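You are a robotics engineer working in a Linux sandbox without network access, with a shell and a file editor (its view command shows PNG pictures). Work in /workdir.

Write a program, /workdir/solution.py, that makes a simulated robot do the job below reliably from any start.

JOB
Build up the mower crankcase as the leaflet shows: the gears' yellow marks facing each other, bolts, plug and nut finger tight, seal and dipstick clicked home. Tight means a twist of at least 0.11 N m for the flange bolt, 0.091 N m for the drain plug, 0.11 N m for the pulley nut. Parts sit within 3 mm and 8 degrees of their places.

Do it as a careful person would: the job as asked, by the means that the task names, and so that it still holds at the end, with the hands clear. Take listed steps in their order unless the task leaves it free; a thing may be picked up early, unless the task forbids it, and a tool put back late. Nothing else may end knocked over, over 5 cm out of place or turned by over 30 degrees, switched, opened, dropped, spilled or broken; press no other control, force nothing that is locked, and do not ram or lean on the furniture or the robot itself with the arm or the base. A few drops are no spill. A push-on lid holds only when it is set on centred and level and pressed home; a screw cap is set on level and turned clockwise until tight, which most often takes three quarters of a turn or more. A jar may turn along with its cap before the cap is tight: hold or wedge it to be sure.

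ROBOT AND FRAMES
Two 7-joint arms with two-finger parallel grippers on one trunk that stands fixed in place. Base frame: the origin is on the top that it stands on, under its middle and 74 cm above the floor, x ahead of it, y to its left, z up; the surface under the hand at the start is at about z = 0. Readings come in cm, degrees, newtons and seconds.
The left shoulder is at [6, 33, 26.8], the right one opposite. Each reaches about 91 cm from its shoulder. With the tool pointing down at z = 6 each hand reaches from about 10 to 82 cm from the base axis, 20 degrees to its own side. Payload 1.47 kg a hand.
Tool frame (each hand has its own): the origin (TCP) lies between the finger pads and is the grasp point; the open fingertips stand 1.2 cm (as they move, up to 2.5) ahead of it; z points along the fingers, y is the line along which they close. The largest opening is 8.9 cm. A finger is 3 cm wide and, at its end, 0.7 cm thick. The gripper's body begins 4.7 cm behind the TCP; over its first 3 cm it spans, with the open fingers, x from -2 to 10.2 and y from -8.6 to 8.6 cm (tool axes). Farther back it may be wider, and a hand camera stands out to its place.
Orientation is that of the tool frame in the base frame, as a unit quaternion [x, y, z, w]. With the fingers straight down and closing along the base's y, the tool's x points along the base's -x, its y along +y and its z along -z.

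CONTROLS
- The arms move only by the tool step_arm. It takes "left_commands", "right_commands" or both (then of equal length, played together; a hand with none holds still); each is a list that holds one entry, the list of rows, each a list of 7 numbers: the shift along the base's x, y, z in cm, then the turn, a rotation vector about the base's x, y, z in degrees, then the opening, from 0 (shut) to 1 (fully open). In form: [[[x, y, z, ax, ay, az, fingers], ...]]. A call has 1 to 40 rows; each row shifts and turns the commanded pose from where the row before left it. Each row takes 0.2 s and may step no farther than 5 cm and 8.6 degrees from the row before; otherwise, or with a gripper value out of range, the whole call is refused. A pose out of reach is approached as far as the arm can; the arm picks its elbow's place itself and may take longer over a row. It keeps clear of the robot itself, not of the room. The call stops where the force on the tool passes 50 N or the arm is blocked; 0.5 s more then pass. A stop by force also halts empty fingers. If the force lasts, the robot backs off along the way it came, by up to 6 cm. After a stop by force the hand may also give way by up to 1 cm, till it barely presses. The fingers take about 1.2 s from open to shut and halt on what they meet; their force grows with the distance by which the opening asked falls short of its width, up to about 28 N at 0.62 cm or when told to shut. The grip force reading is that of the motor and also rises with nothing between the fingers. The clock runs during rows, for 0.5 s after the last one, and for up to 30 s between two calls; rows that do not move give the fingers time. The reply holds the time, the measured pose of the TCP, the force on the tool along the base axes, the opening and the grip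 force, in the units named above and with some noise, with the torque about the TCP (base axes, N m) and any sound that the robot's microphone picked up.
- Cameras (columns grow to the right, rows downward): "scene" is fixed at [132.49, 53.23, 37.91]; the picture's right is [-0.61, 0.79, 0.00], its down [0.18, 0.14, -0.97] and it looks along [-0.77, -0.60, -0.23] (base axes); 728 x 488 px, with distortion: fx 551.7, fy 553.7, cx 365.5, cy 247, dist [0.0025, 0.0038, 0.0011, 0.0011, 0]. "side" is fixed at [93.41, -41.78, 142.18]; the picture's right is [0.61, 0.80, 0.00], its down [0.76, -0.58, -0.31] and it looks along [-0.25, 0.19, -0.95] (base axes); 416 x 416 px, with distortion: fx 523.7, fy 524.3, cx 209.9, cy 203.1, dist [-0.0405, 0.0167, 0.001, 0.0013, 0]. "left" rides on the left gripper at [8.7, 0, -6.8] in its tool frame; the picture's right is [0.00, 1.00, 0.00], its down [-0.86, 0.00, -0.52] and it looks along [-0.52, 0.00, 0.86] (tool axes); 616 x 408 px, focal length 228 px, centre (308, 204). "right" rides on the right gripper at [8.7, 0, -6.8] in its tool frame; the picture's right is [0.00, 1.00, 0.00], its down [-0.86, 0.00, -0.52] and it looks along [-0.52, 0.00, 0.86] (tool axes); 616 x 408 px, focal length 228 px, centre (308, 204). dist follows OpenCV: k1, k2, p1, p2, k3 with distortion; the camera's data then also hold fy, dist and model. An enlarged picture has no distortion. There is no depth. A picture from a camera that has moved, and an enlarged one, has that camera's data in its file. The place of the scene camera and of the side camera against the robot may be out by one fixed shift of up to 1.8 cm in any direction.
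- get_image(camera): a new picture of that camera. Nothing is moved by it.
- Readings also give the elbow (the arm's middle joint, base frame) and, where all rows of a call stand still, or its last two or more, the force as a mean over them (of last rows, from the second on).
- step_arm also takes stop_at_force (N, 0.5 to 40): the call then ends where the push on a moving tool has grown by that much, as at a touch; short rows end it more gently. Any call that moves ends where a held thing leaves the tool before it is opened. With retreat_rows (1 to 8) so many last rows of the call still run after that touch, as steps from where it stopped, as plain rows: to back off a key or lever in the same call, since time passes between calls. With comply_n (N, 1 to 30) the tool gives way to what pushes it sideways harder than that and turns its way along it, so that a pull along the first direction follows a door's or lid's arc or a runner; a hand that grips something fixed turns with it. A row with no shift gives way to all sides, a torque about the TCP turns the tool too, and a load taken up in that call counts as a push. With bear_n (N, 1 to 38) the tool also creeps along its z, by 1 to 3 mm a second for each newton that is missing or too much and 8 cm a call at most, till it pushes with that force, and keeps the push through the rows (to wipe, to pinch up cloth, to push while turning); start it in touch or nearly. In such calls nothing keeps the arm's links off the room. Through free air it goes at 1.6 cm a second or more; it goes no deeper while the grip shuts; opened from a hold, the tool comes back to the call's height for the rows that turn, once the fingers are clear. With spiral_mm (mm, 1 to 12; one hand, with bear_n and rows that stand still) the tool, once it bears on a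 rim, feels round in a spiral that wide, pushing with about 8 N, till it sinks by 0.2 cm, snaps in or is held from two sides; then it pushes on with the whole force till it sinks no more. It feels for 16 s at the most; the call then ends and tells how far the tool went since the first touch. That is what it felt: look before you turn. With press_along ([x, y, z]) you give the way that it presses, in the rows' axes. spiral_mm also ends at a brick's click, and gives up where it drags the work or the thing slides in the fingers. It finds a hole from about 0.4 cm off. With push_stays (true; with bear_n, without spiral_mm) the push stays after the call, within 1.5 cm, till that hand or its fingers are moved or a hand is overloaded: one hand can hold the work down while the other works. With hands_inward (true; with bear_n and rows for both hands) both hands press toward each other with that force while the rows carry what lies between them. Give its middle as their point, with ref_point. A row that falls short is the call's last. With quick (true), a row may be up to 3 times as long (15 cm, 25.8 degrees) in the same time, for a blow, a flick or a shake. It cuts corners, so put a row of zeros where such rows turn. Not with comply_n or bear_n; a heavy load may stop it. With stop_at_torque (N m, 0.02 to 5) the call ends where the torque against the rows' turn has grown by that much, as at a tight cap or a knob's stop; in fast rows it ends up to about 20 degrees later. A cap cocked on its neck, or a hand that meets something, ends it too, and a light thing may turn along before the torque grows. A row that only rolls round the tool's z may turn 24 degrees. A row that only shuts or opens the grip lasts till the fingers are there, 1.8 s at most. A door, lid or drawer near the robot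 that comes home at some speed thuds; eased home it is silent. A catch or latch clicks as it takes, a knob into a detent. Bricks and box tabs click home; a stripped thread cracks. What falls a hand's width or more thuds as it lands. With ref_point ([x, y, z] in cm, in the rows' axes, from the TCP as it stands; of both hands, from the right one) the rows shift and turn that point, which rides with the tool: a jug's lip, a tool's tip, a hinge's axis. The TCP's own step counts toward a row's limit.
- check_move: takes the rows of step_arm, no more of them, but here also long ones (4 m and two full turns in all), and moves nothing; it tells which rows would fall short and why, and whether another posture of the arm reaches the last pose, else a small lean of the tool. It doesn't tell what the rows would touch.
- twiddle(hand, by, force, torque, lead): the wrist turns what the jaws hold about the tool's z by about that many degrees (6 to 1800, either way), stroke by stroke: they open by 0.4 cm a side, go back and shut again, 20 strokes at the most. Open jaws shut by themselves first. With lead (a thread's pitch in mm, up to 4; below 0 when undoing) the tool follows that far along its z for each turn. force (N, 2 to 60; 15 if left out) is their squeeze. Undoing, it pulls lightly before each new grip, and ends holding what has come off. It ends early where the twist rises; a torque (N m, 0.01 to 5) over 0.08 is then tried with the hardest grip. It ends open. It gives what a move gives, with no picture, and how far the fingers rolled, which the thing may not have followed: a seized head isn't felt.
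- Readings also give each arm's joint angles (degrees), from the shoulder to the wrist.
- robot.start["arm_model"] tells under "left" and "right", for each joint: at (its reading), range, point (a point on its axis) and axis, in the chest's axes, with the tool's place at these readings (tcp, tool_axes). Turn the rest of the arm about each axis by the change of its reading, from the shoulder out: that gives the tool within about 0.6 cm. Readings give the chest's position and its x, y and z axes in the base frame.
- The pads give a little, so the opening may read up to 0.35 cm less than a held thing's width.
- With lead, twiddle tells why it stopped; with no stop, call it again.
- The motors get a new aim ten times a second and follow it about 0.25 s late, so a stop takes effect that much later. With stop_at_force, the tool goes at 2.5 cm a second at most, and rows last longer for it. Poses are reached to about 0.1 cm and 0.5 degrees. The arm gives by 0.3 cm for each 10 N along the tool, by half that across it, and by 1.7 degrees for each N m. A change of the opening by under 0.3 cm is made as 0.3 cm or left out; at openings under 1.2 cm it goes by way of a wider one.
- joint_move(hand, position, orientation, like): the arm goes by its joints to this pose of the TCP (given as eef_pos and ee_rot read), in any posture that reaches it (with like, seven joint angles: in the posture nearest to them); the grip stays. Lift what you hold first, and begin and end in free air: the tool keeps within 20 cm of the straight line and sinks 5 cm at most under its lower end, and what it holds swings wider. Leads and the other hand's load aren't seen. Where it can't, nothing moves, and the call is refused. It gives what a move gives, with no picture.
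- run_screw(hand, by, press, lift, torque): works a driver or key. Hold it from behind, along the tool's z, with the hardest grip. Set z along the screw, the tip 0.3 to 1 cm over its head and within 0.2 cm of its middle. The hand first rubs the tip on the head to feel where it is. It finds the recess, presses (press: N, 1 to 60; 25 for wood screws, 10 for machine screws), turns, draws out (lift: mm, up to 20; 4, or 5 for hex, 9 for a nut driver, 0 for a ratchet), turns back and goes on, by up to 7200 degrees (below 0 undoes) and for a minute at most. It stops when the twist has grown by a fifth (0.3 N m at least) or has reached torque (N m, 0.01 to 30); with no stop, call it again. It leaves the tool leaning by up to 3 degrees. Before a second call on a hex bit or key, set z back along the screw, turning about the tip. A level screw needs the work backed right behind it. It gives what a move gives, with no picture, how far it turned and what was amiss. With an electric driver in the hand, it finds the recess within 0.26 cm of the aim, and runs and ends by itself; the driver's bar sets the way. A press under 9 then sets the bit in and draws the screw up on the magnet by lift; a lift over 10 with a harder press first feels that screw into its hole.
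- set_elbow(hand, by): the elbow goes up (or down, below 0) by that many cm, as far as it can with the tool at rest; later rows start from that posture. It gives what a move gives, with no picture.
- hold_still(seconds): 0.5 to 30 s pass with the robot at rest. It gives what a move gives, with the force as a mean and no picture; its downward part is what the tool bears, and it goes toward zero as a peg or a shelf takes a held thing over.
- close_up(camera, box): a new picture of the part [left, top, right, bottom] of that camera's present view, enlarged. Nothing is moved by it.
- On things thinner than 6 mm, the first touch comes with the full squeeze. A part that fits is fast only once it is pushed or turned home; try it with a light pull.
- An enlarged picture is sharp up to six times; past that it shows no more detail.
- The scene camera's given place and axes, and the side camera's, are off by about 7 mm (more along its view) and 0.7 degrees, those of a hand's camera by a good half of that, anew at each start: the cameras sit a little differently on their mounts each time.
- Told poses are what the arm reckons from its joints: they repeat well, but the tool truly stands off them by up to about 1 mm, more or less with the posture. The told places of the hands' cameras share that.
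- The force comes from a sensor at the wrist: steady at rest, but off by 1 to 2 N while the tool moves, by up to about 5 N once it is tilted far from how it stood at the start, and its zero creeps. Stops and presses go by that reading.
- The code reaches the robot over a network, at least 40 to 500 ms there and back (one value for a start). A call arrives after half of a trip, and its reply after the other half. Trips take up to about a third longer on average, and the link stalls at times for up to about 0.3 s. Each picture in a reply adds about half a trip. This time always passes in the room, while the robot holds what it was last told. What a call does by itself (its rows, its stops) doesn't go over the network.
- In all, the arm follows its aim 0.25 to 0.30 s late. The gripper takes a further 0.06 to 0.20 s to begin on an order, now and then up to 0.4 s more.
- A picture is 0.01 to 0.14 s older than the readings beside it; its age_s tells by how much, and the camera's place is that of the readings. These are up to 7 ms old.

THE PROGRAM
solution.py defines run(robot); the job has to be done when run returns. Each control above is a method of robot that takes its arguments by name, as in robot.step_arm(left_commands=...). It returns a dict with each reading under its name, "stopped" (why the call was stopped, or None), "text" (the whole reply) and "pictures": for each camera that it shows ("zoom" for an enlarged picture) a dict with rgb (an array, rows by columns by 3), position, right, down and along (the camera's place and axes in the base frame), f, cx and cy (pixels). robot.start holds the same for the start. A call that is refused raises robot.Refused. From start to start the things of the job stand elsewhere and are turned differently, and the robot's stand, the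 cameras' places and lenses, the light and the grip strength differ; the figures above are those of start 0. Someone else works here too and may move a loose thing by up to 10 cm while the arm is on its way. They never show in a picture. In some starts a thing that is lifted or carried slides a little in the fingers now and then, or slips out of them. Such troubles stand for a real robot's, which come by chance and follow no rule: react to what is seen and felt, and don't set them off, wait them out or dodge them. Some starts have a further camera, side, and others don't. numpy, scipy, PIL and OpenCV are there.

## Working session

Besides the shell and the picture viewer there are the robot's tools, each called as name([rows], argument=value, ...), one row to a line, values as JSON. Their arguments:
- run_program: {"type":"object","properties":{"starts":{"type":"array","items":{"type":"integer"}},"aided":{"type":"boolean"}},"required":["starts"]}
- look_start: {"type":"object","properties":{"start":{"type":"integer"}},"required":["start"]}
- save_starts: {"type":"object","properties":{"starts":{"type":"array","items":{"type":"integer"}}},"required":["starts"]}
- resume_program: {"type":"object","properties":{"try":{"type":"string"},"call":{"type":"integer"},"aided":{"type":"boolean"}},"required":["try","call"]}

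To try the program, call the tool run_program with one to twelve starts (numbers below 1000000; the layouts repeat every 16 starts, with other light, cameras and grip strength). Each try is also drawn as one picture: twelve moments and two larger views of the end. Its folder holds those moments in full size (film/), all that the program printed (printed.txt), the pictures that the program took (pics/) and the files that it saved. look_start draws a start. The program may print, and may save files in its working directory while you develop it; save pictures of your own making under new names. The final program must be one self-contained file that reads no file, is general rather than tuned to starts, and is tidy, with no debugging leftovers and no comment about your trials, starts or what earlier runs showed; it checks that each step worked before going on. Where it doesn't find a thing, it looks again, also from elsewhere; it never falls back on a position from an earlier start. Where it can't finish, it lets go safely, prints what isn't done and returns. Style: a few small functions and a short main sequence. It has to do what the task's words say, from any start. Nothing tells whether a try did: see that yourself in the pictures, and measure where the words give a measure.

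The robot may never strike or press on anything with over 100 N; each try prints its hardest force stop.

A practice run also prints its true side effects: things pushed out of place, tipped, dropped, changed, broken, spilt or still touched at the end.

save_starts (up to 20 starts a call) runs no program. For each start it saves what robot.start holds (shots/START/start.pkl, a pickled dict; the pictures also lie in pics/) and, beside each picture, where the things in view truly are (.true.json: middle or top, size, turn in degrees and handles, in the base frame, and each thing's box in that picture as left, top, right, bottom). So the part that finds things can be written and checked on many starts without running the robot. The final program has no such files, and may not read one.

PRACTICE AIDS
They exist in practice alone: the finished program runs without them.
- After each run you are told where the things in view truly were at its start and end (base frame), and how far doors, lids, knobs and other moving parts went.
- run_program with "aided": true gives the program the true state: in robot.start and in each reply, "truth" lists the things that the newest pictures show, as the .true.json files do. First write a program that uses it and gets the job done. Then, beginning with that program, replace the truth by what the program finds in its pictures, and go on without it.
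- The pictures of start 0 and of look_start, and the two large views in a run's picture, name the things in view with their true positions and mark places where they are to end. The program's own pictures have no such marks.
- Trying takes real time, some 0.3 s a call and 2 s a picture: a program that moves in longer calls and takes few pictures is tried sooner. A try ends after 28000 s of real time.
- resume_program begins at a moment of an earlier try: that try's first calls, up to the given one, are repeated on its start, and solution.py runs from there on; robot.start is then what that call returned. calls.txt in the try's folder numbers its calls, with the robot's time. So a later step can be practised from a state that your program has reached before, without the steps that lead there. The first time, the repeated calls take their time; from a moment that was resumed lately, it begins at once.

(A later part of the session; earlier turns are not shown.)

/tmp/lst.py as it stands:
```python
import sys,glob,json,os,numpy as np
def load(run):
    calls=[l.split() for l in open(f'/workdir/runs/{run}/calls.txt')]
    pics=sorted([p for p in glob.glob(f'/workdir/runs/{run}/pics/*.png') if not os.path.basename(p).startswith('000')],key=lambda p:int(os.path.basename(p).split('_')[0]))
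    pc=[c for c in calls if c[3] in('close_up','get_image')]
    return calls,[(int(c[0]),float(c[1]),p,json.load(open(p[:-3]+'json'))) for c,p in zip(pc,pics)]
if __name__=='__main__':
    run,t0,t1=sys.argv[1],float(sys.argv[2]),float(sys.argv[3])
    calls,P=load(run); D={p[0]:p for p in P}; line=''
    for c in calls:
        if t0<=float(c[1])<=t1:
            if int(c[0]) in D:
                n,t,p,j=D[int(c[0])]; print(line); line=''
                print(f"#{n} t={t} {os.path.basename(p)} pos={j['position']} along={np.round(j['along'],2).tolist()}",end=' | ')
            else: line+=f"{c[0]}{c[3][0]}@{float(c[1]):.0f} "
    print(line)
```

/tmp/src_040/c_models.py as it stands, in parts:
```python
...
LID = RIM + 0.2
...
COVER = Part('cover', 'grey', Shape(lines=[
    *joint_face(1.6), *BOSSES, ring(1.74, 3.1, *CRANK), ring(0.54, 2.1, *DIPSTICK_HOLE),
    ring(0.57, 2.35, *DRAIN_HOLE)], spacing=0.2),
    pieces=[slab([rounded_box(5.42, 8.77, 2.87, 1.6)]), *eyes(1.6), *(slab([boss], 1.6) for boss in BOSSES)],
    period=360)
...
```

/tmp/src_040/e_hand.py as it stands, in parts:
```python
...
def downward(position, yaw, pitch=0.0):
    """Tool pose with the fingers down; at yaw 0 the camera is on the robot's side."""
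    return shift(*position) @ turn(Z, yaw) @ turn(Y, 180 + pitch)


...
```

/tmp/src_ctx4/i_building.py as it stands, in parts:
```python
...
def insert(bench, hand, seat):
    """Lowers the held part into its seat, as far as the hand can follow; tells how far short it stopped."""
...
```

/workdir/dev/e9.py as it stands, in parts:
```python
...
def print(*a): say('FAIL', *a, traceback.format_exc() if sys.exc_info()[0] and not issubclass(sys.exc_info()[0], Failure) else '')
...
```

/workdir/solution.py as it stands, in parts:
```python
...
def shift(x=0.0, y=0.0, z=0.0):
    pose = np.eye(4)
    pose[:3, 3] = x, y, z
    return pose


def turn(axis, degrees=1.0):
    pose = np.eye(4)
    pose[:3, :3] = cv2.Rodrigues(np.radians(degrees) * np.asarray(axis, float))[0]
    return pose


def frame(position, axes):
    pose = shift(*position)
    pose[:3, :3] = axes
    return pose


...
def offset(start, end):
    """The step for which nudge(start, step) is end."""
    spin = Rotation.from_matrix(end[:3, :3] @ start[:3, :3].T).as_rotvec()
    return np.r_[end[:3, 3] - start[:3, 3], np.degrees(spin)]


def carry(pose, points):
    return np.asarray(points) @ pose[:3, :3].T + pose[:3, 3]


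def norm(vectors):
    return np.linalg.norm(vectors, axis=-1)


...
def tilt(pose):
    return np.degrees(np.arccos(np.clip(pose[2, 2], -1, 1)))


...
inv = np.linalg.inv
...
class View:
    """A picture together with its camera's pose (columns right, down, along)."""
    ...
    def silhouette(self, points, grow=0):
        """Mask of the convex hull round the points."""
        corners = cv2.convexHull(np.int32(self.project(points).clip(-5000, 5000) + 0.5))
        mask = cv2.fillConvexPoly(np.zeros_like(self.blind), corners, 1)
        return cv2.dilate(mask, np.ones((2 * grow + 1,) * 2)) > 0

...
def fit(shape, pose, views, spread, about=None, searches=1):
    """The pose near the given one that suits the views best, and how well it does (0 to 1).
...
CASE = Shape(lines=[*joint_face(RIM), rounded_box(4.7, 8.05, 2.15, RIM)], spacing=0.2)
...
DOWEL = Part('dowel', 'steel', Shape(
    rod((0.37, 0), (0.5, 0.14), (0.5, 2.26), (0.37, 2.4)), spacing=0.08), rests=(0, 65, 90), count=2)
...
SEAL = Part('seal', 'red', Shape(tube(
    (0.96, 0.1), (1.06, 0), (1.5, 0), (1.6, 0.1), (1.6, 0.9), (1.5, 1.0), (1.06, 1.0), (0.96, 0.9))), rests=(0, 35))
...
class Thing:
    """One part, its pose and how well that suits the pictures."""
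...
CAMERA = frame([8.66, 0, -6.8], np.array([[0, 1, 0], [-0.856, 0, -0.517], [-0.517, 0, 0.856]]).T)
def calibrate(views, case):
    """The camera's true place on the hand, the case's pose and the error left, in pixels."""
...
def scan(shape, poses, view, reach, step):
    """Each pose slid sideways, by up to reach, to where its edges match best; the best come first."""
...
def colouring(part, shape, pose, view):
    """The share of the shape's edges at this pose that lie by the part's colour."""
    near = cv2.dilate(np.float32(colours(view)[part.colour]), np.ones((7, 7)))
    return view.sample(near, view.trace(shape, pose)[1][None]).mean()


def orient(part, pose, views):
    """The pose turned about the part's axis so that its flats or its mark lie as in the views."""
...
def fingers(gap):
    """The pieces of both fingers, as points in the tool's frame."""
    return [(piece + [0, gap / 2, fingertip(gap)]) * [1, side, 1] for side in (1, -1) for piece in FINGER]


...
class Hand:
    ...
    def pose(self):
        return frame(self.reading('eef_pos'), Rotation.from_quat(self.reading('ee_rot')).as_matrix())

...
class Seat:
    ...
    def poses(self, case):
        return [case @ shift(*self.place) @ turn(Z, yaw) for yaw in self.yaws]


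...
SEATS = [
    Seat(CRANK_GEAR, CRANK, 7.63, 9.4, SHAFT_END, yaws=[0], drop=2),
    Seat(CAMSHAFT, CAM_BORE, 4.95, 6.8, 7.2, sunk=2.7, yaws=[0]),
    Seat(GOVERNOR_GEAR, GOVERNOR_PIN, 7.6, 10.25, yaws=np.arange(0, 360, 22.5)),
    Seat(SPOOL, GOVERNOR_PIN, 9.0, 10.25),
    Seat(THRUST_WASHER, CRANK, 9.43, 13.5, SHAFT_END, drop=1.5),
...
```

```bash
cd /workdir; cat src/b_vision.py; grep -n "PLUG\|DIPSTICK\b" src/c_models.py src/d_search.py; grep -n -A12 "^def colouring" src/d_search.py; grep -n -A16 "^def orient" src/*.py
```

```text
# ---------------------------------------------------------------- edge models and their fit

def dotted(corners, spacing):
    """Evenly spaced points along a polyline, each followed by its direction."""
    corners = np.asarray(corners, float)
    run = np.r_[0, np.cumsum(norm(np.diff(corners, axis=0)))]
    count = max(int(run[-1] / spacing), 1)
    at = (np.arange(count) + 0.5) * run[-1] / count
    leg = np.searchsorted(run, at) - 1
    way = unit(corners[leg + 1] - corners[leg])
    return np.c_[corners[leg] + way * (at - run[leg])[:, None], way]


def ring(radius, z, x=0.0, y=0.0, section=None):
    angle = np.radians(np.arange(0, 360.1, 0.5))
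    radius = radius * (section(angle) if section else 1)
    return np.c_[x + radius * np.cos(angle), y + radius * np.sin(angle), z + 0 * angle]


def hexagon(angle):
    """Radius of a hexagon whose flats, one of them towards y, lie at distance 1."""
    return 1 / np.cos(angle % (np.pi / 3) - np.pi / 6)


class Shape:
    """What a part looks like, in its own frame.

    A solid is a closed (radius, z) profile swept round z, with an optional cross-section in place
    of the circle; its corners give edges and it hides what lies behind it, except along the bore.
    Lines are further edges. Pieces are convex point sets that together enclose the solids.
    """

    def __init__(self, *solids, lines=(), bore=0.0, spacing=0.12):
        self.solids, self.pieces, self.bore = [], [], bore
        marks, walls = [dotted(line, spacing) for line in lines], []
        for profile, section in solids:
            profile = np.array(profile, float)
            mask = cv2.fillPoly(np.zeros((1000, 400), 'u1'), [np.int32(profile * 50 + [0.5, 200.5])], 1)
            self.solids.append((cv2.erode(mask, np.ones((3, 3))), section))
            marks += [dotted(ring(r, z, section=section), spacing) for r, z in profile if r > 0]
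            for (r0, z0), (r1, z1) in zip(profile, np.roll(profile, -1, 0)):
                side = dotted([(r0, 0, z0), (r1, 0, z1)], spacing / 2)
                if z1 > z0:
                    ends = [ring(r, z, section=section if section is hexagon else None)[::30]
                            for r, z in ((r0, z0), (r1, z1))]
                    self.pieces.append(np.vstack(np.linspace(*ends, int((z1 - z0) / 0.4) + 2)))
                if z1 - z0 > 0.15 and section is None:
                    walls.append(side)
                elif z1 - z0 > 0.15 and section is hexagon:
                    side = dotted([(r0 * 1.155, 0, z0), (r1 * 1.155, 0, z1)], spacing)
                    marks += [side @ np.kron(np.eye(2), turn(Z, a)[:3, :3]) for a in range(0, 360, 60)]
        self.marks, self.walls = np.vstack(marks), np.vstack(walls or [np.zeros((0, 6))])
        self.size = norm(np.ptp(self.marks[:, :3], axis=0))

    def upper(self, z):
        """The same shape without its edges below this height."""
        shape = copy.copy(self)
        shape.marks, shape.walls = (edges[edges[:, 2] >= z] for edges in (self.marks, self.walls))
        return shape

    def contains(self, points):
        x, y, z = np.moveaxis(points, -1, 0)
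        row, inside = np.clip(z * 50 + 200.5, 0, 999).astype(int), np.zeros(x.shape, bool)
        for mask, section in self.solids:
            radius = np.hypot(x, y) / (section(np.arctan2(y, x)) if section else 1)
            inside |= mask[row, np.minimum(radius * 50 + 0.5, 399).astype(int)] > 0
        return inside & (np.hypot(x, y) >= self.bore)

    def hides(self, points, eye):
        steps = np.arange(0.06, self.size, max(0.1, self.size / 50))[:, None, None]
        return self.contains(points + steps * unit(eye - points)).any(0)

    def edges(self, eye):
        """The corner and outline points that are seen from eye, with their directions."""
        r, _, z, dr, _, dz = self.walls.T
        cosine = (r + (eye[2] - z) * dr / dz) / (np.hypot(*eye[:2]) + 1e-9)
        edges = [self.marks]
        for side in (-1, 1):
            angle = np.arctan2(eye[1], eye[0]) + side * np.arccos(np.clip(cosine, -1, 1))
            c, s = np.cos(angle), np.sin(angle)
            edges.append(np.c_[r * c, r * s, z, dr * c, dr * s, dz][np.abs(cosine) < 1])
        edges = np.vstack(edges)
        return edges[~self.hides(edges[:, :3], eye)] if self.solids else edges


def clearness(tensor, nx, ny):
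    """How clearly (0 to 1) the picture changes along (nx, ny) and not across it."""
    xx, xy, yy = np.moveaxis(tensor, -1, 0)
    along = np.maximum(xx * nx * nx + 2 * xy * nx * ny + yy * ny * ny, 0)
    clear = np.maximum(np.sqrt(along) - np.sqrt(np.maximum(xx + yy - along, 0)), 0)
    return clear / (clear + 0.03)


class View:
    """A picture together with its camera's pose (columns right, down, along)."""

    def __init__(self, picture, pose):
        self.rgb, self.pose, self.f = picture['rgb'], pose, picture['f']
        self.centre = np.array([picture['cx'], picture['cy']]) - 0.5
        self.blind, self.cache = np.zeros(self.rgb.shape[:2], 'u1'), {}
        level = cv2.GaussianBlur(np.log(self.rgb.astype('f4') + 25), (0, 0), 0.9)
        gx, gy = (cv2.Scharr(level, -1, dx, 1 - dx, scale=1 / 32) for dx in (1, 0))
        self.tensor = np.dstack([(gx * gx).mean(2), (gx * gy).mean(2), (gy * gy).mean(2)])

    def project(self, points):
        local = (points - self.pose[:3, 3]) @ self.pose[:3, :3]
        return self.centre + self.f * local[..., :2] / np.maximum(local[..., 2:], 0.1)

    def ray(self, pixels, z):
        """Where the lines of sight through these pixels meet the height z."""
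        way = np.insert((np.asarray(pixels) - self.centre) / self.f, 2, 1, axis=-1) @ self.pose[:3, :3].T
        return self.pose[:3, 3] + way * (z - self.pose[2, 3]) / way[..., 2:]

    def plane(self, z):
        """For every pixel, the point at height z that it shows."""
        return self.ray(np.dstack(np.indices(self.blind.shape)[::-1]), z)

    def silhouette(self, points, grow=0):
        """Mask of the convex hull round the points."""
        corners = cv2.convexHull(np.int32(self.project(points).clip(-5000, 5000) + 0.5))
        mask = cv2.fillConvexPoly(np.zeros_like(self.blind), corners, 1)
        return cv2.dilate(mask, np.ones((2 * grow + 1,) * 2)) > 0

    def shows(self, points):
        """Which points lie in the picture and outside its blind part (fingers, a held thing)."""
        pixels, corner = self.project(points), np.array(self.blind.shape[::-1]) - 3
        u, v = np.int32(np.clip(pixels, 0, corner)).T
        return ((pixels > 2) & (pixels < corner)).all(-1) & (self.blind[v, u] == 0)

    def trace(self, shape, pose):
        """The shape's visible edge points, their pixels and their normals in the picture."""
        edges = shape.edges(carry(inv(pose), self.pose[:3, 3]))
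        edges = edges[self.shows(carry(pose, edges[:, :3]))]
        points = carry(pose, edges[:, :3])
        pixels = self.project(points)
        way = unit(self.project(carry(pose, edges[:, :3] + 0.01 * edges[:, 3:])) - pixels)
        return points, pixels, way[:, ::-1] * [1, -1]

    def sample(self, image, pixels):
        return cv2.remap(image, pixels.astype('f4'), None, cv2.INTER_LINEAR)

    def contrast(self, pixels, normals):
        """How clearly an edge runs across each normal; pixels has a row of places for each."""
        return clearness(self.sample(self.tensor, pixels), *np.float32(normals.T[..., None]))

    def fields(self, slack):
        """For eight directions, the clearest edge within slack pixels of each pixel."""
        if slack not in self.cache:
            fields = [clearness(self.tensor, np.cos(a), np.sin(a)) for a in np.arange(8, dtype='f4') * np.pi / 8]
            fields = [cv2.blur(cv2.dilate(field, np.ones((2 * slack + 1,) * 2)), (3, 3)) for field in fields]
            self.cache[slack] = np.array(fields, 'f2')
        return self.cache[slack]


def profiles(shape, pose, views, basis, reach):
    """Contrast along each edge point's normal, and how far each basis step moves the point on it."""
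    along, slopes, steps = [], [], np.arange(-reach, reach + 0.1, 0.5)
    for view in views:
        points, pixels, normals = view.trace(shape, pose)
        if len(points):
            along.append(view.contrast(pixels[:, None] + steps[:, None] * normals[:, None], normals))
            moved = points + 0.01 * (basis[:, None, :3]
                                     + np.cross(np.radians(basis[:, None, 3:]), points - pose[:3, 3]))
            slopes.append(((view.project(moved) - pixels) * normals).sum(-1).T * 100)
    if not along:
        return np.zeros((1, len(steps))), np.zeros((1, len(basis)))
    return np.vstack(along), np.vstack(slopes)


def explore(along, slopes, start):
    """Random search, narrowing as it goes, for the step that lays most points on edges."""
    some = RANDOM.permutation(len(along))[:250]
    along, slopes, middle = along[some], slopes[some], along.shape[1] // 2
    mean, root = np.zeros(len(start)), np.eye(len(start))
    for count in (1500, 500, 300, 300, 300, 300):
        width = int(np.clip(np.median(norm(slopes @ root)) * 0.5, 2, 40))
        wide = ndimage.uniform_filter1d(ndimage.maximum_filter1d(along, width, 1), width + 1, 1)
        steps = mean + RANDOM.normal(size=(count, len(start))) @ root.T
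        at = np.clip(2 * steps @ slopes.T + middle + 0.5, 0, 2 * middle).astype(int)
        merit = wide[np.arange(len(wide)), at].mean(1) - 0.002 * ((start + steps) ** 2).sum(1)
        best = np.argsort(-merit)[:20]
        elite = steps[best] - steps[best[:4]].mean(0)
        mean = steps[best[:4]].mean(0)
        root = np.linalg.cholesky(elite.T @ elite / 20 + 0.05 * root @ root.T)
    return mean


def settle(along, slopes, start):
    """The step that lays the points on their nearest edges, by weighted least squares."""
    peaks = np.where(along >= ndimage.maximum_filter1d(along, 3, 1), along, 0)
    left, right = np.roll(along, 1, 1), np.roll(along, -1, 1)
    fine = np.clip((right - left) / (2 * (2 * along - left - right) + 1e-6), -0.5, 0.5)
    at = (np.arange(along.shape[1]) - along.shape[1] // 2 + fine) / 2
    step = np.zeros(len(start))
    for width in (2.0, 1.5, 1.2, 1.0, 0.8, 0.8):
        pull = peaks ** 2 * np.exp(-0.5 * ((at - (slopes @ step)[:, None]) / width) ** 2)
        total = pull.sum(1) + 1e-9
        weighted = slopes.T * (total / (total + 0.15)) * 0.3
        step = np.linalg.solve(weighted @ slopes + np.eye(len(step)),
                               weighted @ ((pull * at).sum(1) / total) - start)
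    return step


def fit(shape, pose, views, spread, about=None, searches=1):
    """The pose near the given one that suits the views best, and how well it does (0 to 1).

    spread tells how far it may be off: three shifts and three turns, in the frame about if one is given.
    """
    about = shift(*pose[:3, 3]) if about is None else about
    basis = (np.kron(np.eye(2), about[:3, :3]) * spread).T[np.array(spread) > 0]
    basis[:, :3] += np.cross(np.radians(basis[:, 3:]), pose[:3, 3] - about[:3, 3])
    step, found = np.zeros(len(basis)), pose
    for search in range(searches):
        scale = 0.4 ** search
        reach = np.percentile(norm(profiles(shape, found, views, basis * scale, 1)[1]), 90)
        along, slopes = profiles(shape, found, views, basis * scale, int(np.clip(2.5 * reach, 6, 120)))
        step += scale * explore(along, slopes, step)
        found = nudge(pose, step @ basis)
    for _ in range(3):
        step += settle(*profiles(shape, found, views, basis, 7), step)
        found = nudge(pose, step @ basis)
    return found, match(shape, found, views)


def match(shape, pose, views):
    return float(profiles(shape, pose, views, np.eye(6)[:1], 1)[0].max(1).mean())
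src/c_models.py:128:DIPSTICK = Part('dipstick', 'yellow', Shape(rod(
src/c_models.py:131:PLUG = Part('drain plug', 'yellow', Shape(
src/c_models.py:141:LARGE = [CAMSHAFT, BEARING, PULLEY, CRANK_GEAR, GOVERNOR_GEAR, DIPSTICK, PLUG, SEAL, SPOOL, THRUST_WASHER,
src/c_models.py:145:PINS = [BOLT, DOWEL, DIPSTICK, PLUG, SPOOL]
119:def colouring(part, shape, pose, view):
120-    """The share of the shape's edges at this pose that lie by the part's colour."""
121-    near = cv2.dilate(np.float32(colours(view)[part.colour]), np.ones((7, 7)))
122-    return view.sample(near, view.trace(shape, pose)[1][None]).mean()
123-
124-
125-def orient(part, pose, views):
126-    """The pose turned about the part's axis so that its flats or its mark lie as in the views."""
127-    if part.mark:
128-        turns, merit = np.arange(0, 360, part.period), lambda turned: yellowness(part, turned, views)
129-    elif part.flat:
130-        turns, merit = np.arange(0, 360, 2), lambda turned: match(part.flat, turned, views)
131-    else:
src/d_search.py:125:def orient(part, pose, views):
src/d_search.py-126-    """The pose turned about the part's axis so that its flats or its mark lie as in the views."""
src/d_search.py-127-    if part.mark:
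src/d_search.py-128-        turns, merit = np.arange(0, 360, part.period), lambda turned: yellowness(part, turned, views)
src/d_search.py-129-    elif part.flat:
src/d_search.py-130-        turns, merit = np.arange(0, 360, 2), lambda turned: match(part.flat, turned, views)
src/d_search.py-131-    else:
src/d_search.py-132-        turns, merit = range(0, 60 if part.period == 60 else 1, 8), lambda turned: match(part.shape, turned, views)
src/d_search.py-133-    return max((pose @ turn(Z, angle) for angle in turns), key=merit)
src/d_search.py-134-
src/d_search.py-135-
src/d_search.py-136-def guesses(part, spots, floor, view):
src/d_search.py-137-    """Likely poses of a part whose patch in the view covers these spots."""
src/d_search.py-138-    middle = spots.mean(0)
src/d_search.py-139-    spread, ways = np.linalg.eigh(np.cov(spots[:, :2].T))
src/d_search.py-140-    place = shift(*cv2.minEnclosingCircle(np.float32(spots[:, :2]))[0], floor)
src/d_search.py-141-    slender = part.height > 3 * part.radius
```

```bash
cd /workdir; cat runs/041_start113/pics/1278_zoom.json; echo; sed -n 1,40p src/e_hand.py | head -5; grep -n "CAMERA" src/*.py; grep -n -A32 "^def calibrate" src/*.py; sed -n 95,158p src/c_models.py; sed -n 1,40p src/d_search.py; python3 /tmp/lst.py 041_start113 0 60 | cut -c1-150; nproc
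```

```text
{"position": [51.02, 15.14, 26.49], "right": [-0.0022, -1.0, -0.001], "down": [-0.9321, 0.0016, 0.3622], "along": [-0.3622, 0.0018, -0.9321], "f": 800.5, "cx": 283.4, "cy": 552.2, "age_s": 0.044}


# ---------------------------------------------------------------- hands and the room they need

FULL_GAP = 8.88
src/d_search.py:51:CAMERA = frame([8.66, 0, -6.8], np.array([[0, 1, 0], [-0.856, 0, -0.517], [-0.517, 0, 0.856]]).T)
src/d_search.py:62:            view.pose = tool @ nudge(CAMERA, x[:6])
src/d_search.py:67:    return nudge(CAMERA, x[:6]), nudge(case, np.r_[x[6:8], 0, 0, 0, x[8]]), errors(x).std()
src/e_hand.py:139:        self.camera, self.case, self.wood = CAMERA, None, None
src/d_search.py:54:def calibrate(views, case):
src/d_search.py-55-    """The camera's true place on the hand, the case's pose and the error left, in pixels."""
src/d_search.py-56-    points = CASE.marks[::10, :3]
src/d_search.py-57-    seen = [view.project(carry(fit(CASE, case, [view], (.8, .8, .8, .5, .5, .5), searches=2)[0], points))
src/d_search.py-58-            for _, view in views]
src/d_search.py-59-
src/d_search.py-60-    def errors(x):
src/d_search.py-61-        for tool, view in views:
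src/d_search.py-62-            view.pose = tool @ nudge(CAMERA, x[:6])
src/d_search.py-63-        placed = carry(nudge(case, np.r_[x[6:8], 0, 0, 0, x[8]]), points)
src/d_search.py-64-        return np.ravel([view.project(placed) - pixels for (_, view), pixels in zip(views, seen)])
src/d_search.py-65-
src/d_search.py-66-    x = optimize.least_squares(errors, np.zeros(9)).x
src/d_search.py-67-    return nudge(CAMERA, x[:6]), nudge(case, np.r_[x[6:8], 0, 0, 0, x[8]]), errors(x).std()
src/d_search.py-68-
src/d_search.py-69-
src/d_search.py-70-def scan(shape, poses, view, reach, step):
src/d_search.py-71-    """Each pose slid sideways, by up to reach, to where its edges match best; the best come first."""
src/d_search.py-72-    slides = np.mgrid[-reach:reach + 1e-6:step, -reach:reach + 1e-6:step, 0:1].reshape(3, -1).T
src/d_search.py-73-    slack = round(0.6 * step * view.f / norm(poses[0][:3, 3] - view.pose[:3, 3]))
src/d_search.py-74-    fields, found = view.fields(max(slack, 1)), []
src/d_search.py-75-    for pose in poses:
src/d_search.py-76-        points, _, normals = view.trace(shape, pose)
src/d_search.py-77-        if len(points) > 20:
src/d_search.py-78-            some = np.linspace(0, len(points) - 1, min(len(points), 120)).astype(int)
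src/d_search.py-79-            bins = np.round(np.arctan2(normals[some, 1], normals[some, 0]) * 8 / np.pi).astype(int) % 8
src/d_search.py-80-            u, v = np.moveaxis(view.project(points[some] + slides[:, None]) + 0.5, -1, 0).astype(int)
src/d_search.py-81-            merit = fields[bins, v.clip(0, fields.shape[1] - 1), u.clip(0, fields.shape[2] - 1)].mean(1)
src/d_search.py-82-            found.append((merit.max(), shift(*slides[merit.argmax()]) @ pose))
src/d_search.py-83-    return [pose for _, pose in sorted(found, key=lambda entry: -entry[0])]
src/d_search.py-84-
src/d_search.py-85-
src/d_search.py-86-def tints(view):
CASE = Shape(lines=[*joint_face(RIM), rounded_box(4.7, 8.05, 2.15, RIM)], spacing=0.2)
CRANK_GEAR = Part('crank gear', 'grey', Shape(
    rod((1.97, 0), (1.97, 0.98), section=teeth(16, 0.77, 90)), rod((1.45, 0.98), (1.45, 1.8)),
    lines=[ring(1.16, 1.8)], bore=1.15), period=22.5, mark=(0, 1.33, 1.85))
CAMSHAFT = Part('camshaft', 'grey', Shape(
    rod((3.8, 2.7), (3.8, 3.62), section=teeth(32, 0.875, 95.625)),
    rod((0.7, 3.62), (0.7, 5.72), (0.52, 6.0)), rod((0.52, 0), (0.7, 0.28), (0.7, 2.7)),
    lines=[ring(2.9, 3.62), ring(1.1, 3.62)], spacing=0.15), rests=(0, 41), period=11.25, mark=(0, -2.2, 3.62))
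GOVERNOR_GEAR = Part('governor gear', 'grey', Shape(
    rod((1.97, 0), (1.97, 0.92), section=teeth(16, 0.77, 101.25)), rod((1.22, 0.92), (1.22, 1.37)),
    lines=[ring(0.84, 1.39), ring(0.335, 1.39)]), period=22.5)
SPOOL = Part('governor spool', 'red', Shape(
    rod((0.9, 0), (0.9, 0.15), (0.62, 0.15), (0.62, 1.68), (0.52, 1.8)), spacing=0.08), rests=(0, 99, 180))
THRUST_WASHER = Part('thrust washer', 'orange', Shape(tube((0.98, 0), (1.7, 0), (1.7, 0.19), (0.98, 0.19))))
BEARING = Part('bearing', 'blue', Shape(
    tube((0.98, 0), (2.0, 0), (2.0, 1.1), (1.92, 1.2), (1.03, 1.2), (0.98, 1.1)),
    lines=[ring(1.67, 1.2), ring(1.27, 1.2)]))
DOWEL = Part('dowel', 'steel', Shape(
    rod((0.37, 0), (0.5, 0.14), (0.5, 2.26), (0.37, 2.4)), spacing=0.08), rests=(0, 65, 90), count=2)
GASKET = Part('gasket', 'green', Shape(
    lines=[*joint_face(0.2), rounded_box(4.7, 8.05, 2.15, 0.2)], spacing=0.2), period=180, pieces=band(0.2))
BOSSES = [ring(2.2, 3.1, *CRANK), ring(0.85, 2.1, *DIPSTICK_HOLE), ring(0.93, 2.35, *DRAIN_HOLE)]
COVER = Part('cover', 'grey', Shape(lines=[
    *joint_face(1.6), *BOSSES, ring(1.74, 3.1, *CRANK), ring(0.54, 2.1, *DIPSTICK_HOLE),
    ring(0.57, 2.35, *DRAIN_HOLE)], spacing=0.2),
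    pieces=[slab([rounded_box(5.42, 8.77, 2.87, 1.6)]), *eyes(1.6), *(slab([boss], 1.6) for boss in BOSSES)],
    period=360)
BOLT = Part('bolt', 'steel', Shape(
    rod((0.3, 0), (0.38, 0.1), (0.38, 2.58), (0.9, 2.58), (0.9, 2.71)),
    rod((0.652, 2.71), (0.652, 3.61), (0.575, 3.7), section=hexagon), spacing=0.1),
    rests=(0, 55, 78, 100, 180), period=60, count=4)
SEAL = Part('seal', 'red', Shape(tube(
    (0.96, 0.1), (1.06, 0), (1.5, 0), (1.6, 0.1), (1.6, 0.9), (1.5, 1.0), (1.06, 1.0), (0.96, 0.9))), rests=(0, 35))
DIPSTICK = Part('dipstick', 'yellow', Shape(rod(
    (0.11, 0), (0.2, 0.1), (0.2, 3.33), (0.34, 3.33), (0.47, 3.47), (0.47, 4.04), (1.0, 4.04), (1.0, 5.67),
    (0.8, 5.8)), spacing=0.1), rests=(0, 90))
PLUG = Part('drain plug', 'yellow', Shape(
    rod((0.355, 0), (0.47, 0.12), (0.47, 0.9), (1.0, 0.9), (1.0, 1.02)),
    rod((0.8, 1.02), (0.8, 2.1), section=hexagon), spacing=0.1), rests=(0, 98, 180), period=60)
PULLEY = Part('pulley', 'grey', Shape(
    rod((2.7, 0), (2.7, 0.18), (1.9, 0.8), (1.9, 1.2), (2.7, 1.82), (2.7, 2.0)), lines=[ring(0.84, 2.0)], bore=0.8),
    flat=Shape(lines=[[(-0.5, y, z), (0.5, y, z)] for y, z in ((-0.67, 2.0), (-0.6, 1.92))], spacing=0.03))
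PULLEY_WASHER = Part('pulley washer', 'grey', Shape(tube((0.57, 0), (1.48, 0), (1.48, 0.3), (0.57, 0.3))))
NUT = Part('nut', 'steel', Shape(
    rod((0.82, 0), (0.82, 1.1), section=hexagon), lines=[ring(0.61, 1.1), ring(0.61, 0)], bore=0.53, spacing=0.08),
    rests=(0, 30, 90), period=60)
LARGE = [CAMSHAFT, BEARING, PULLEY, CRANK_GEAR, GOVERNOR_GEAR, DIPSTICK, PLUG, SEAL, SPOOL, THRUST_WASHER,
         PULLEY_WASHER]
SMALL = [BOLT, NUT, DOWEL]
GEARS = [CRANK_GEAR, CAMSHAFT, GOVERNOR_GEAR]
PINS = [BOLT, DOWEL, DIPSTICK, PLUG, SPOOL]
REVERSIBLE = [THRUST_WASHER, BEARING, DOWEL, SEAL, PULLEY, PULLEY_WASHER, NUT]
KIT = [part for part in [GASKET, COVER, *LARGE, *SMALL] for _ in range(part.count)]

# The fittings of the kit's board, as boxes: middle x, middle y, half length, half width, top.
CASE_BOXES = [(0, 0, 6.2, 9.6, RIM), (0, 0, 7.1, 5.1, RIM), (-9.2, -1.85, 3.2, 3.6, 8.3), (*CRANK, 1, 1, 17.2)]
FITTINGS = [(0, 0, 16, 41, BOARD), (0, 0, 7.5, 11, 1.8), (5, 17.5, 1.15, 1.15, 5.0), (9.5, -25, 1.3, 1.3, 2.5),
            (13, 24.5, 1.15, 1.15, 2.2), (7, -39, 0.3, 0.3, 2.2), (5, -16.5, 0.85, 0.85, 2.1),
            (5, -16.5, 1.9, 0.25, 1.9), (5, 33, 0.45, 0.45, 2.3), (5, 33, 1.7, 0.25, 1.9),
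            *[(13, y, 1.15, 1.15, 1.8) for y in (-9, -4)], *[(-8, y, 6.3, 0.35, 2.0) for y in (-22, -33)],
            *[(13, y, 0.95, 0.95, 3.55) for y in (2, 7.5, 13, 18.5)]]
# Where a fallen part is hard to get back, first the open case: middle x and y, half length and width, and how hard.
PITFALLS = [(0, 0, 6.5, 10, 0.5), (10.75, 4.5, 4.25, 15.5, 0.3), (-11, -1.85, 5, 5, 0.2), (5, -16.5, 3.5, 3.5, 0.2)]
TABLE_FRONT, LEAFLET_FRONT = 69.5, 31.0


# ---------------------------------------------------------------- finding things in pictures

class Thing:
    """One part, its pose and how well that suits the pictures."""

    def __init__(self, part, pose, score=1.0):
        self.part, self.pose, self.score = part, pose, score
        self.vague = False

    @property
    def middle(self):
        return carry(self.pose, self.part.middle)

    @property
    def points(self):
        return carry(self.pose, self.part.points)

    @property
    def span(self):
        """The heights of its lowest and its highest point."""
        return np.percentile(self.points[:, 2], (0, 100))

    @property
    def on_case(self):
        return self.middle[2] > 5.7

    @property
    def flush(self):
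        """Whether it is a washer that lies flat on the board or the table."""
        return self.part.height < 0.35 and self.span[1] < BOARD + 0.5 and slant(self.pose) < 5

    def overlaps(self, other):
        return norm((self.middle - other.middle)[:2]) < 0.5 + min(self.part.radius, other.part.radius)

    def gap_to(self, other):
        """From this thing's middle to the other's nearest point, seen from above."""
        return norm((other.points - self.middle)[:, :2]).min()

1j@2 2j@4 3s@5 4j@8 5j@11 6s@12 
#7 t=12.4 009_zoom.png pos=[50.44, 4.93, 40.83] along=[-0.28, 0.0, -0.96] | 8j@16 9s@17 
#10 t=17.6 013_zoom.png pos=[49.14, 0.78, 30.86] along=[-0.0, 0.52, -0.86] | 11j@20 12j@23 13s@24 
#14 t=24.4 018_zoom.png pos=[49.15, 18.1, 30.81] along=[0.0, -0.52, -0.86] | 15j@27 16j@29 17s@30 
#18 t=29.9 023_zoom.png pos=[54.78, 29.48, 34.89] along=[-0.52, -0.0, -0.86] | 19j@32 20s@34 21j@37 22s@38 
#23 t=38.0 029_zoom.png pos=[50.62, -4.79, 40.82] along=[-0.28, -0.0, -0.96] | 24j@41 25s@42 
#26 t=42.6 033_zoom.png pos=[49.68, 1.56, 30.75] along=[-0.0, 0.52, -0.85] | 27j@45 28j@48 29s@49 
#30 t=49.4 038_zoom.png pos=[49.6, 18.92, 30.77] along=[0.0, -0.52, -0.86] | 31j@52 32s@53 
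#33 t=53.2 041_zoom.png pos=[55.31, -9.76, 34.75] along=[-0.52, 0.0, -0.86] | 34s@55 35s@56 
#36 t=56.1 045_zoom.png pos=[60.15, -0.84, 40.75] along=[-0.28, 0.0, -0.96] | 37j@58 38s@59 
#39 t=59.1 049_zoom.png pos=[41.12, -0.84, 40.78] along=[-0.28, 0.0, -0.96] | 
2
```

```bash
mkdir -p /tmp/off; cat > /tmp/offl.py <<'E'
import os; os.environ['OMP_NUM_THREADS']='1'; os.environ['OPENBLAS_NUM_THREADS']='1'
import sys,pickle; sys.path.insert(0,'/tmp'); sys.path.insert(0,'/workdir')
import lst, cv2, numpy as np, itertools
cv2.setNumThreads(1)
import solution as S
from solution import *
def told(j):
    R=np.array([j['right'],j['down'],j['along']]).T
    return frame(j['position'],R)
def tool(j): 
    T=told(j)@inv(CAMERA); u,_,v=np.linalg.svd(T[:3,:3]); T[:3,:3]=u@v; return T
def view(p,cam,gap=None):
    n,t,path,j=p
    v=View(dict(rgb=cv2.imread(path)[...,::-1].copy(),f=j['f'],cx=j['cx'],cy=j['cy']),tool(j)@cam)
    if gap is not None:
        for piece in fingers(gap): v.blind|=v.silhouette(carry(tool(j),piece),2)
    return v
def cal(run,P):
    f=f'/tmp/off/{run}.pkl'
    if os.path.exists(f): return pickle.load(open(f,'rb'))
    out=[]
    for k in (0,4):
        vs=[(tool(p[3]),view(p,CAMERA,8.88)) for p in P[k:k+4]]
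        case=scan(CASE,[shift(50)@turn(Z,y) for y in range(-12,13,3)],vs[0][1],16,0.3)[0]
        out.append(calibrate(vs,case))
    pickle.dump(out,open(f,'wb')); return out
def pairs(P):
    for a,b in zip(P,P[1:]):
        if norm(offset(tool(b[3])@turn(Y,10)@shift(-8),tool(a[3]))[:3])<0.4 and norm(offset(tool(b[3])@turn(Y,10)@shift(-8),tool(a[3]))[3:])<2: yield a,b
def seat_of(b,case):
    T=tool(b[3]); out=[]
    for i,s in enumerate(SEATS):
        m=carry(inv(T),carry(s.poses(case)[0],s.part.middle))
        h=(m[2]-1.5*s.part.radius-6)
        if norm(m[:2])<0.25 and abs(h-2*round(h/2))<0.2: out.append(i)
    return out
def exam(seat,views,case):
    part=seat.part; seen,pose=[],seat.poses(case)[0]
    leans=[turn(turn(Z,way)[:3,0],6) for way in range(0,360,60) if part in (DOWEL,SEAL)]
    for height,lean in itertools.product(np.arange(0,seat.entry+0.4-pose[2,3],0.3),[np.eye(4),*leans]):
        guess=shift(z=height)@pose@lean
        found,score=fit(seat.shape,orient(part,guess,views) if part.period==60 else guess,views,(.05,.05,.15,2,2,3),searches=2)
        seen.append(Thing(part,found,score-0.02*height))
    best=max(seen,key=lambda t:t.score)
    return best,colouring(part,seat.shape,best.pose,views[0])
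if __name__=='__main__':
    want=set(map(int,sys.argv[1].split(',')))
    for run in sys.argv[2:]:
        calls,P=lst.load(run); C=cal(run,P)
        print(run,'cal err',[round(c[2],2) for c in C],flush=True)
        for a,b in pairs(P):
            for i in set(seat_of(b,C[1][1]))&want:
                res=[]
                for cam,case,_ in C:
                    vs=[view(p,cam,2.3) for p in (a,b)]
                    for v in vs: v.case=case; v.wood=np.array([.04,-.215])
                    best,share=exam(SEATS[i],vs,case)
                    res.append((round(best.score,2),round(float(share),2),np.round(offset(SEATS[i].poses(case)[0],best.pose)[:3],2).tolist(),round(tilt(best.pose),1)))
                print('  ',int(a[1]),os.path.basename(a[2])[:-9],i,SEATS[i].part.name,max(res),flush=True)
E
cd /workdir; python3 -c "
import solution as S
print([(i,s.part.name) for i,s in enumerate(S.SEATS)])"; (time python3 /tmp/offl.py 16 041_start113 041_start109 041_start110 041_start111 041_start112 041_start114 041_start115 041_start116 > /tmp/o1.txt 2>&1) & python3 /tmp/offl.py 16 040_start10{1,2,3,4,5,6,7,8} > /tmp/o2.txt 2>&1; wait; cat /tmp/o1.txt /tmp/o2.txt
```

```text
[(0, 'crank gear'), (1, 'camshaft'), (2, 'governor gear'), (3, 'governor spool'), (4, 'thrust washer'), (5, 'bearing'), (6, 'dowel'), (7, 'dowel'), (8, 'gasket'), (9, 'cover'), (10, 'bolt'), (11, 'bolt'), (12, 'bolt'), (13, 'bolt'), (14, 'seal'), (15, 'dipstick'), (16, 'drain plug'), (17, 'pulley'), (18, 'pulley washer'), (19, 'nut')]
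041_start113 cal err [np.float64(0.17), np.float64(0.09)]
   2546 1335 16 drain plug (np.float64(0.42), 0.58, [-0.19, 0.16, -0.11], np.float64(5.0))
   2635 1396 16 drain plug (np.float64(0.41), 0.42, [-0.09, 0.12, 0.54], np.float64(3.7))
   2714 1452 16 drain plug (np.float64(0.39), 0.41, [-0.11, 0.12, 0.5], np.float64(3.8))
   2862 1540 16 drain plug (np.float64(0.16), 0.42, [-0.09, -0.06, 0.14], np.float64(2.4))
041_start109 cal err [np.float64(0.09), np.float64(0.23)]
   2423 1255 16 drain plug (np.float64(0.78), 1.0, [0.01, 0.02, 0.1], np.float64(0.4))
041_start110 cal err [np.float64(0.12), np.float64(0.21)]
   2753 1346 16 drain plug (np.float64(0.77), 1.0, [0.09, 0.06, 0.02], np.float64(0.1))
041_start111 cal err [np.float64(0.11), np.float64(0.28)]
   2404 1283 16 drain plug (np.float64(0.77), 1.0, [0.03, -0.02, 0.02], np.float64(0.5))
041_start112 cal err [np.float64(0.23), np.float64(0.19)]
   2838 1208 16 drain plug (np.float64(0.77), 1.0, [0.08, 0.01, 0.06], np.float64(0.3))
041_start114 cal err [np.float64(0.12), np.float64(0.11)]
   2451 1237 16 drain plug (np.float64(0.79), 0.98, [-0.02, 0.0, 0.1], np.float64(0.3))
041_start115 cal err [np.float64(0.19), np.float64(0.45)]
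   2446 1343 16 drain plug (np.float64(0.77), 1.0, [0.04, -0.01, 0.1], np.float64(0.4))
041_start116 cal err [np.float64(0.13), np.float64(0.13)]
040_start101 cal err [np.float64(0.13), np.float64(0.16)]
   2517 1328 16 drain plug (np.float64(0.8), 1.0, [-0.01, 0.02, 0.08], np.float64(0.5))
040_start102 cal err [np.float64(0.22), np.float64(0.12)]
   2176 1120 16 drain plug (np.float64(0.81), 1.0, [0.02, -0.07, 0.11], np.float64(0.1))
040_start103 cal err [np.float64(0.21), np.float64(0.17)]
040_start104 cal err [np.float64(0.11), np.float64(0.17)]
   2952 1536 16 drain plug (np.float64(0.8), 0.99, [-0.02, -0.03, 0.07], np.float64(0.7))
040_start105 cal err [np.float64(0.22), np.float64(0.12)]
   2098 1109 16 drain plug (np.float64(0.78), 1.0, [0.04, 0.03, 0.02], np.float64(0.4))
040_start106 cal err [np.float64(0.14), np.float64(0.12)]
040_start107 cal err [np.float64(0.11), np.float64(0.23)]
   2571 1230 16 drain plug (np.float64(0.74), 1.0, [-0.03, -0.03, 0.07], np.float64(0.2))
040_start108 cal err [np.float64(0.12), np.float64(0.12)]
   2470 1215 16 drain plug (np.float64(0.77), 0.99, [-0.06, -0.02, 0.05], np.float64(1.1))
real	0m24.400s
user	0m20.240s
sys	0m2.127s
```

```bash
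cat > /tmp/casepose.py <<'E'
import sys; sys.path.insert(0,'/tmp')
from offl import *
for run in sys.argv[1:]:
    calls,P=lst.load(run); C=cal(run,P); print(run)
    for p in P[16:]:
        T=tool(p[3]); goal=downward(carry(C[1][1],(-8,0,30)),180,15)
        if norm(offset(T,goal)[:3])<0.4 and norm(offset(T,goal)[3:])<2:
            res=[]
            for k,(cam,case,_) in enumerate(C):
                v=view(p,cam,2)
                for nm,shape,z in (('case',CASE,0),('cover',COVER.shape,LID)):
                    f,s=fit(shape,case@shift(z=z),[v],(.2,.2,.01,0,0,1),searches=2)
                    res.append((round(s,2),nm,k,np.round(offset(case@shift(z=z),f)[[0,1,5]],2).tolist()))
            res.sort(reverse=True)
            print('  ',int(p[1]),os.path.basename(p[2])[:-9],res[0],res[1],flush=True)
E
cd /workdir; python3 /tmp/casepose.py 041_start113; python3 /tmp/lst.py 041_start113 2150 2375 | cut -c1-200
```

```text
041_start113
   118 078 (0.89, 'case', 1, [-0.23, -0.62, -0.22]) (0.89, 'case', 0, [0.03, 0.01, -0.05])
   181 131 (0.89, 'case', 1, [-0.25, -0.61, -0.21]) (0.89, 'case', 0, [0.0, 0.02, -0.05])
   255 189 (0.89, 'case', 1, [-0.24, -0.59, -0.2]) (0.89, 'case', 0, [0.02, 0.04, -0.03])
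   317 236 (0.89, 'case', 1, [-0.26, -0.61, -0.2]) (0.89, 'case', 0, [-0.01, 0.02, -0.03])
   338 255 (0.89, 'case', 1, [-0.25, -0.6, -0.19]) (0.89, 'case', 0, [0.01, 0.03, -0.03])
   394 301 (0.89, 'case', 1, [-0.25, -0.59, -0.19]) (0.89, 'case', 0, [0.0, 0.03, -0.03])
   459 349 (0.89, 'case', 1, [-0.25, -0.61, -0.2]) (0.89, 'case', 0, [0.01, 0.01, -0.04])
   561 415 (0.89, 'case', 1, [-0.22, -0.61, -0.2]) (0.89, 'case', 0, [0.04, 0.01, -0.04])
   712 505 (0.89, 'case', 1, [-0.23, -0.63, -0.17]) (0.89, 'case', 0, [0.03, -0.01, -0.03])
   926 637 (0.88, 'case', 1, [-0.22, -0.6, -0.18]) (0.88, 'case', 0, [0.03, 0.02, -0.01])
   1012 698 (0.82, 'case', 1, [-0.21, -0.66, -0.16]) (0.82, 'case', 0, [0.05, -0.04, 0.0])
   1060 735 (0.84, 'cover', 1, [-0.24, -0.64, -0.06]) (0.84, 'cover', 0, [0.01, -0.02, 0.1])
   1315 818 (0.82, 'cover', 1, [-0.25, -0.61, -0.04]) (0.82, 'cover', 0, [0.0, 0.0, 0.12])
   1559 898 (0.8, 'cover', 1, [-0.24, -0.63, -0.03]) (0.8, 'cover', 0, [0.02, -0.01, 0.12])
   1773 956 (0.79, 'cover', 0, [-0.01, 0.01, 0.03]) (0.78, 'cover', 1, [-0.26, -0.61, -0.14])
   1995 1017 (0.77, 'cover', 1, [-0.26, -0.62, -0.14]) (0.77, 'cover', 0, [-0.01, -0.0, 0.03])
   2064 1068 (0.77, 'cover', 1, [-0.26, -0.62, -0.12]) (0.77, 'cover', 0, [-0.0, -0.0, 0.04])
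   2254 1187 (0.74, 'cover', 1, [-0.55, -0.45, 1.97]) (0.74, 'cover', 0, [-0.3, 0.17, 2.13])
   2383 1225 (0.72, 'cover', 1, [-0.56, -0.41, 1.91]) (0.72, 'cover', 0, [-0.31, 0.2, 2.08])
   2464 1275 (0.72, 'cover', 1, [-0.58, -0.42, 1.94]) (0.72, 'cover', 0, [-0.33, 0.2, 2.11])
   2475 1286 (0.72, 'cover', 1, [-0.57, -0.42, 1.91]) (0.72, 'cover', 0, [-0.32, 0.19, 2.08])
   2543 1332 (0.72, 'cover', 1, [-0.58, -0.44, 1.93]) (0.72, 'cover', 0, [-0.33, 0.18, 2.09])
   2553 1342 (0.72, 'cover', 1, [-0.6, -0.43, 1.95]) (0.72, 'cover', 0, [-0.35, 0.19, 2.11])
   2632 1393 (0.72, 'cover', 1, [-0.56, -0.43, 1.92]) (0.72, 'cover', 0, [-0.31, 0.19, 2.09])
   2642 1403 (0.72, 'cover', 1, [-0.58, -0.43, 1.94]) (0.72, 'cover', 0, [-0.32, 0.19, 2.1])
   2711 1449 (0.72, 'cover', 1, [-0.57, -0.41, 1.95]) (0.72, 'cover', 0, [-0.32, 0.2, 2.12])
   2721 1459 (0.72, 'cover', 1, [-0.59, -0.43, 1.93]) (0.72, 'cover', 0, [-0.34, 0.19, 2.1])
   2791 1506 (0.72, 'cover', 1, [-0.57, -0.46, 1.94]) (0.72, 'cover', 0, [-0.32, 0.16, 2.11])
   2872 1548 (0.72, 'cover', 1, [-0.6, -0.45, 1.95]) (0.72, 'cover', 0, [-0.35, 0.17, 2.11])
1058s@2151 1059s@2153 1060s@2154 1061s@2156 1062s@2157 
#1063 t=2157.5 1130_zoom.png pos=[43.79, 8.11, 21.25] along=[0.03, -0.97, -0.24] | 1064j@2160 1065s@2162 1066j@2165 1067s@2166 
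#1068 t=2166.0 1135_zoom.png pos=[58.46, -2.1, 26.54] along=[-0.36, 0.36, -0.86] | 
#1069 t=2166.3 1136_zoom.png pos=[58.47, -2.1, 26.57] along=[-0.36, 0.36, -0.86] | 1070s@2168 1071s@2170 1072s@2179 1073s@2180 
#1074 t=2180.6 1141_zoom.png pos=[58.45, -1.74, 21.92] along=[-0.37, 0.36, -0.86] | 1075s@2182 1076s@2183 1077s@2184 1078j@2186 1079s@2188 
#1080 t=2188.0 1147_zoom.png pos=[52.36, 4.52, 25.03] along=[-0.0, 0.36, -0.93] | 1081s@2189 1082s@2191 1083s@2193 
#1084 t=2193.2 1151_zoom.png pos=[52.27, -4.67, 25.03] along=[-0.0, 0.52, -0.86] | 1085s@2195 1086j@2198 1087s@2199 1088s@2200 1089s@2206 1090s@2207 1091s@2208 1092j@2210 1093s@2211 
#1094 t=2211.3 1161_zoom.png pos=[51.7, 3.94, 25.08] along=[-0.36, 0.0, -0.93] | 1095j@2213 1096s@2214 
#1097 t=2214.2 1164_zoom.png pos=[60.9, 3.98, 24.99] along=[-0.52, 0.0, -0.86] | 1098s@2216 1099j@2217 1100s@2218 1101s@2220 1102s@2225 1103s@2226 1104s@2232 1105s@2234 1106s@2241 1107s@2242 1108s@224
#1111 t=2246.3 1179_zoom.png pos=[51.75, 3.99, 25.06] along=[-0.36, -0.0, -0.93] | 1112j@2248 1113s@2249 
#1114 t=2249.2 1182_zoom.png pos=[60.89, 3.97, 25.02] along=[-0.52, 0.0, -0.86] | 1115s@2251 1116s@2252 1117j@2254 1118s@2255 
#1119 t=2254.8 1187_zoom.png pos=[47.97, 9.9, 38.86] along=[-0.28, 0.0, -0.96] | 1120j@2258 1121s@2259 
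#1122 t=2258.9 1190_zoom.png pos=[45.51, 52.11, 15.44] along=[-0.36, 0.0, -0.93] | 1123j@2260 1124s@2262 
#1125 t=2261.7 1193_zoom.png pos=[54.7, 52.1, 15.42] along=[-0.52, -0.0, -0.85] | 1126s@2265 1127s@2266 1128s@2267 
#1129 t=2267.6 1197_zoom.png pos=[54.53, 51.15, 14.01] along=[-0.51, 0.06, -0.86] | 1130s@2270 1131s@2272 1132s@2274 
#1133 t=2273.8 1201_zoom.png pos=[54.71, 51.04, 14.49] along=[-0.51, 0.06, -0.86] | 1134s@2276 1135j@2277 1136s@2278 
#1137 t=2278.6 1205_zoom.png pos=[58.96, 10.7, 23.48] along=[-0.44, 0.27, -0.85] | 
#1138 t=2279.0 1206_zoom.png pos=[58.96, 10.7, 23.5] along=[-0.44, 0.27, -0.85] | 1139s@2280 1140s@2281 1141s@2283 
#1142 t=2283.0 1210_zoom.png pos=[58.61, 10.81, 22.54] along=[-0.44, 0.28, -0.86] | 1143t@2345 1144t@2369 1145s@2370 1146j@2372 1147s@2373 
#1148 t=2373.4 1217_zoom.png pos=[51.85, 15.58, 26.56] along=[0.18, 0.31, -0.93] | 1149s@2375 
```

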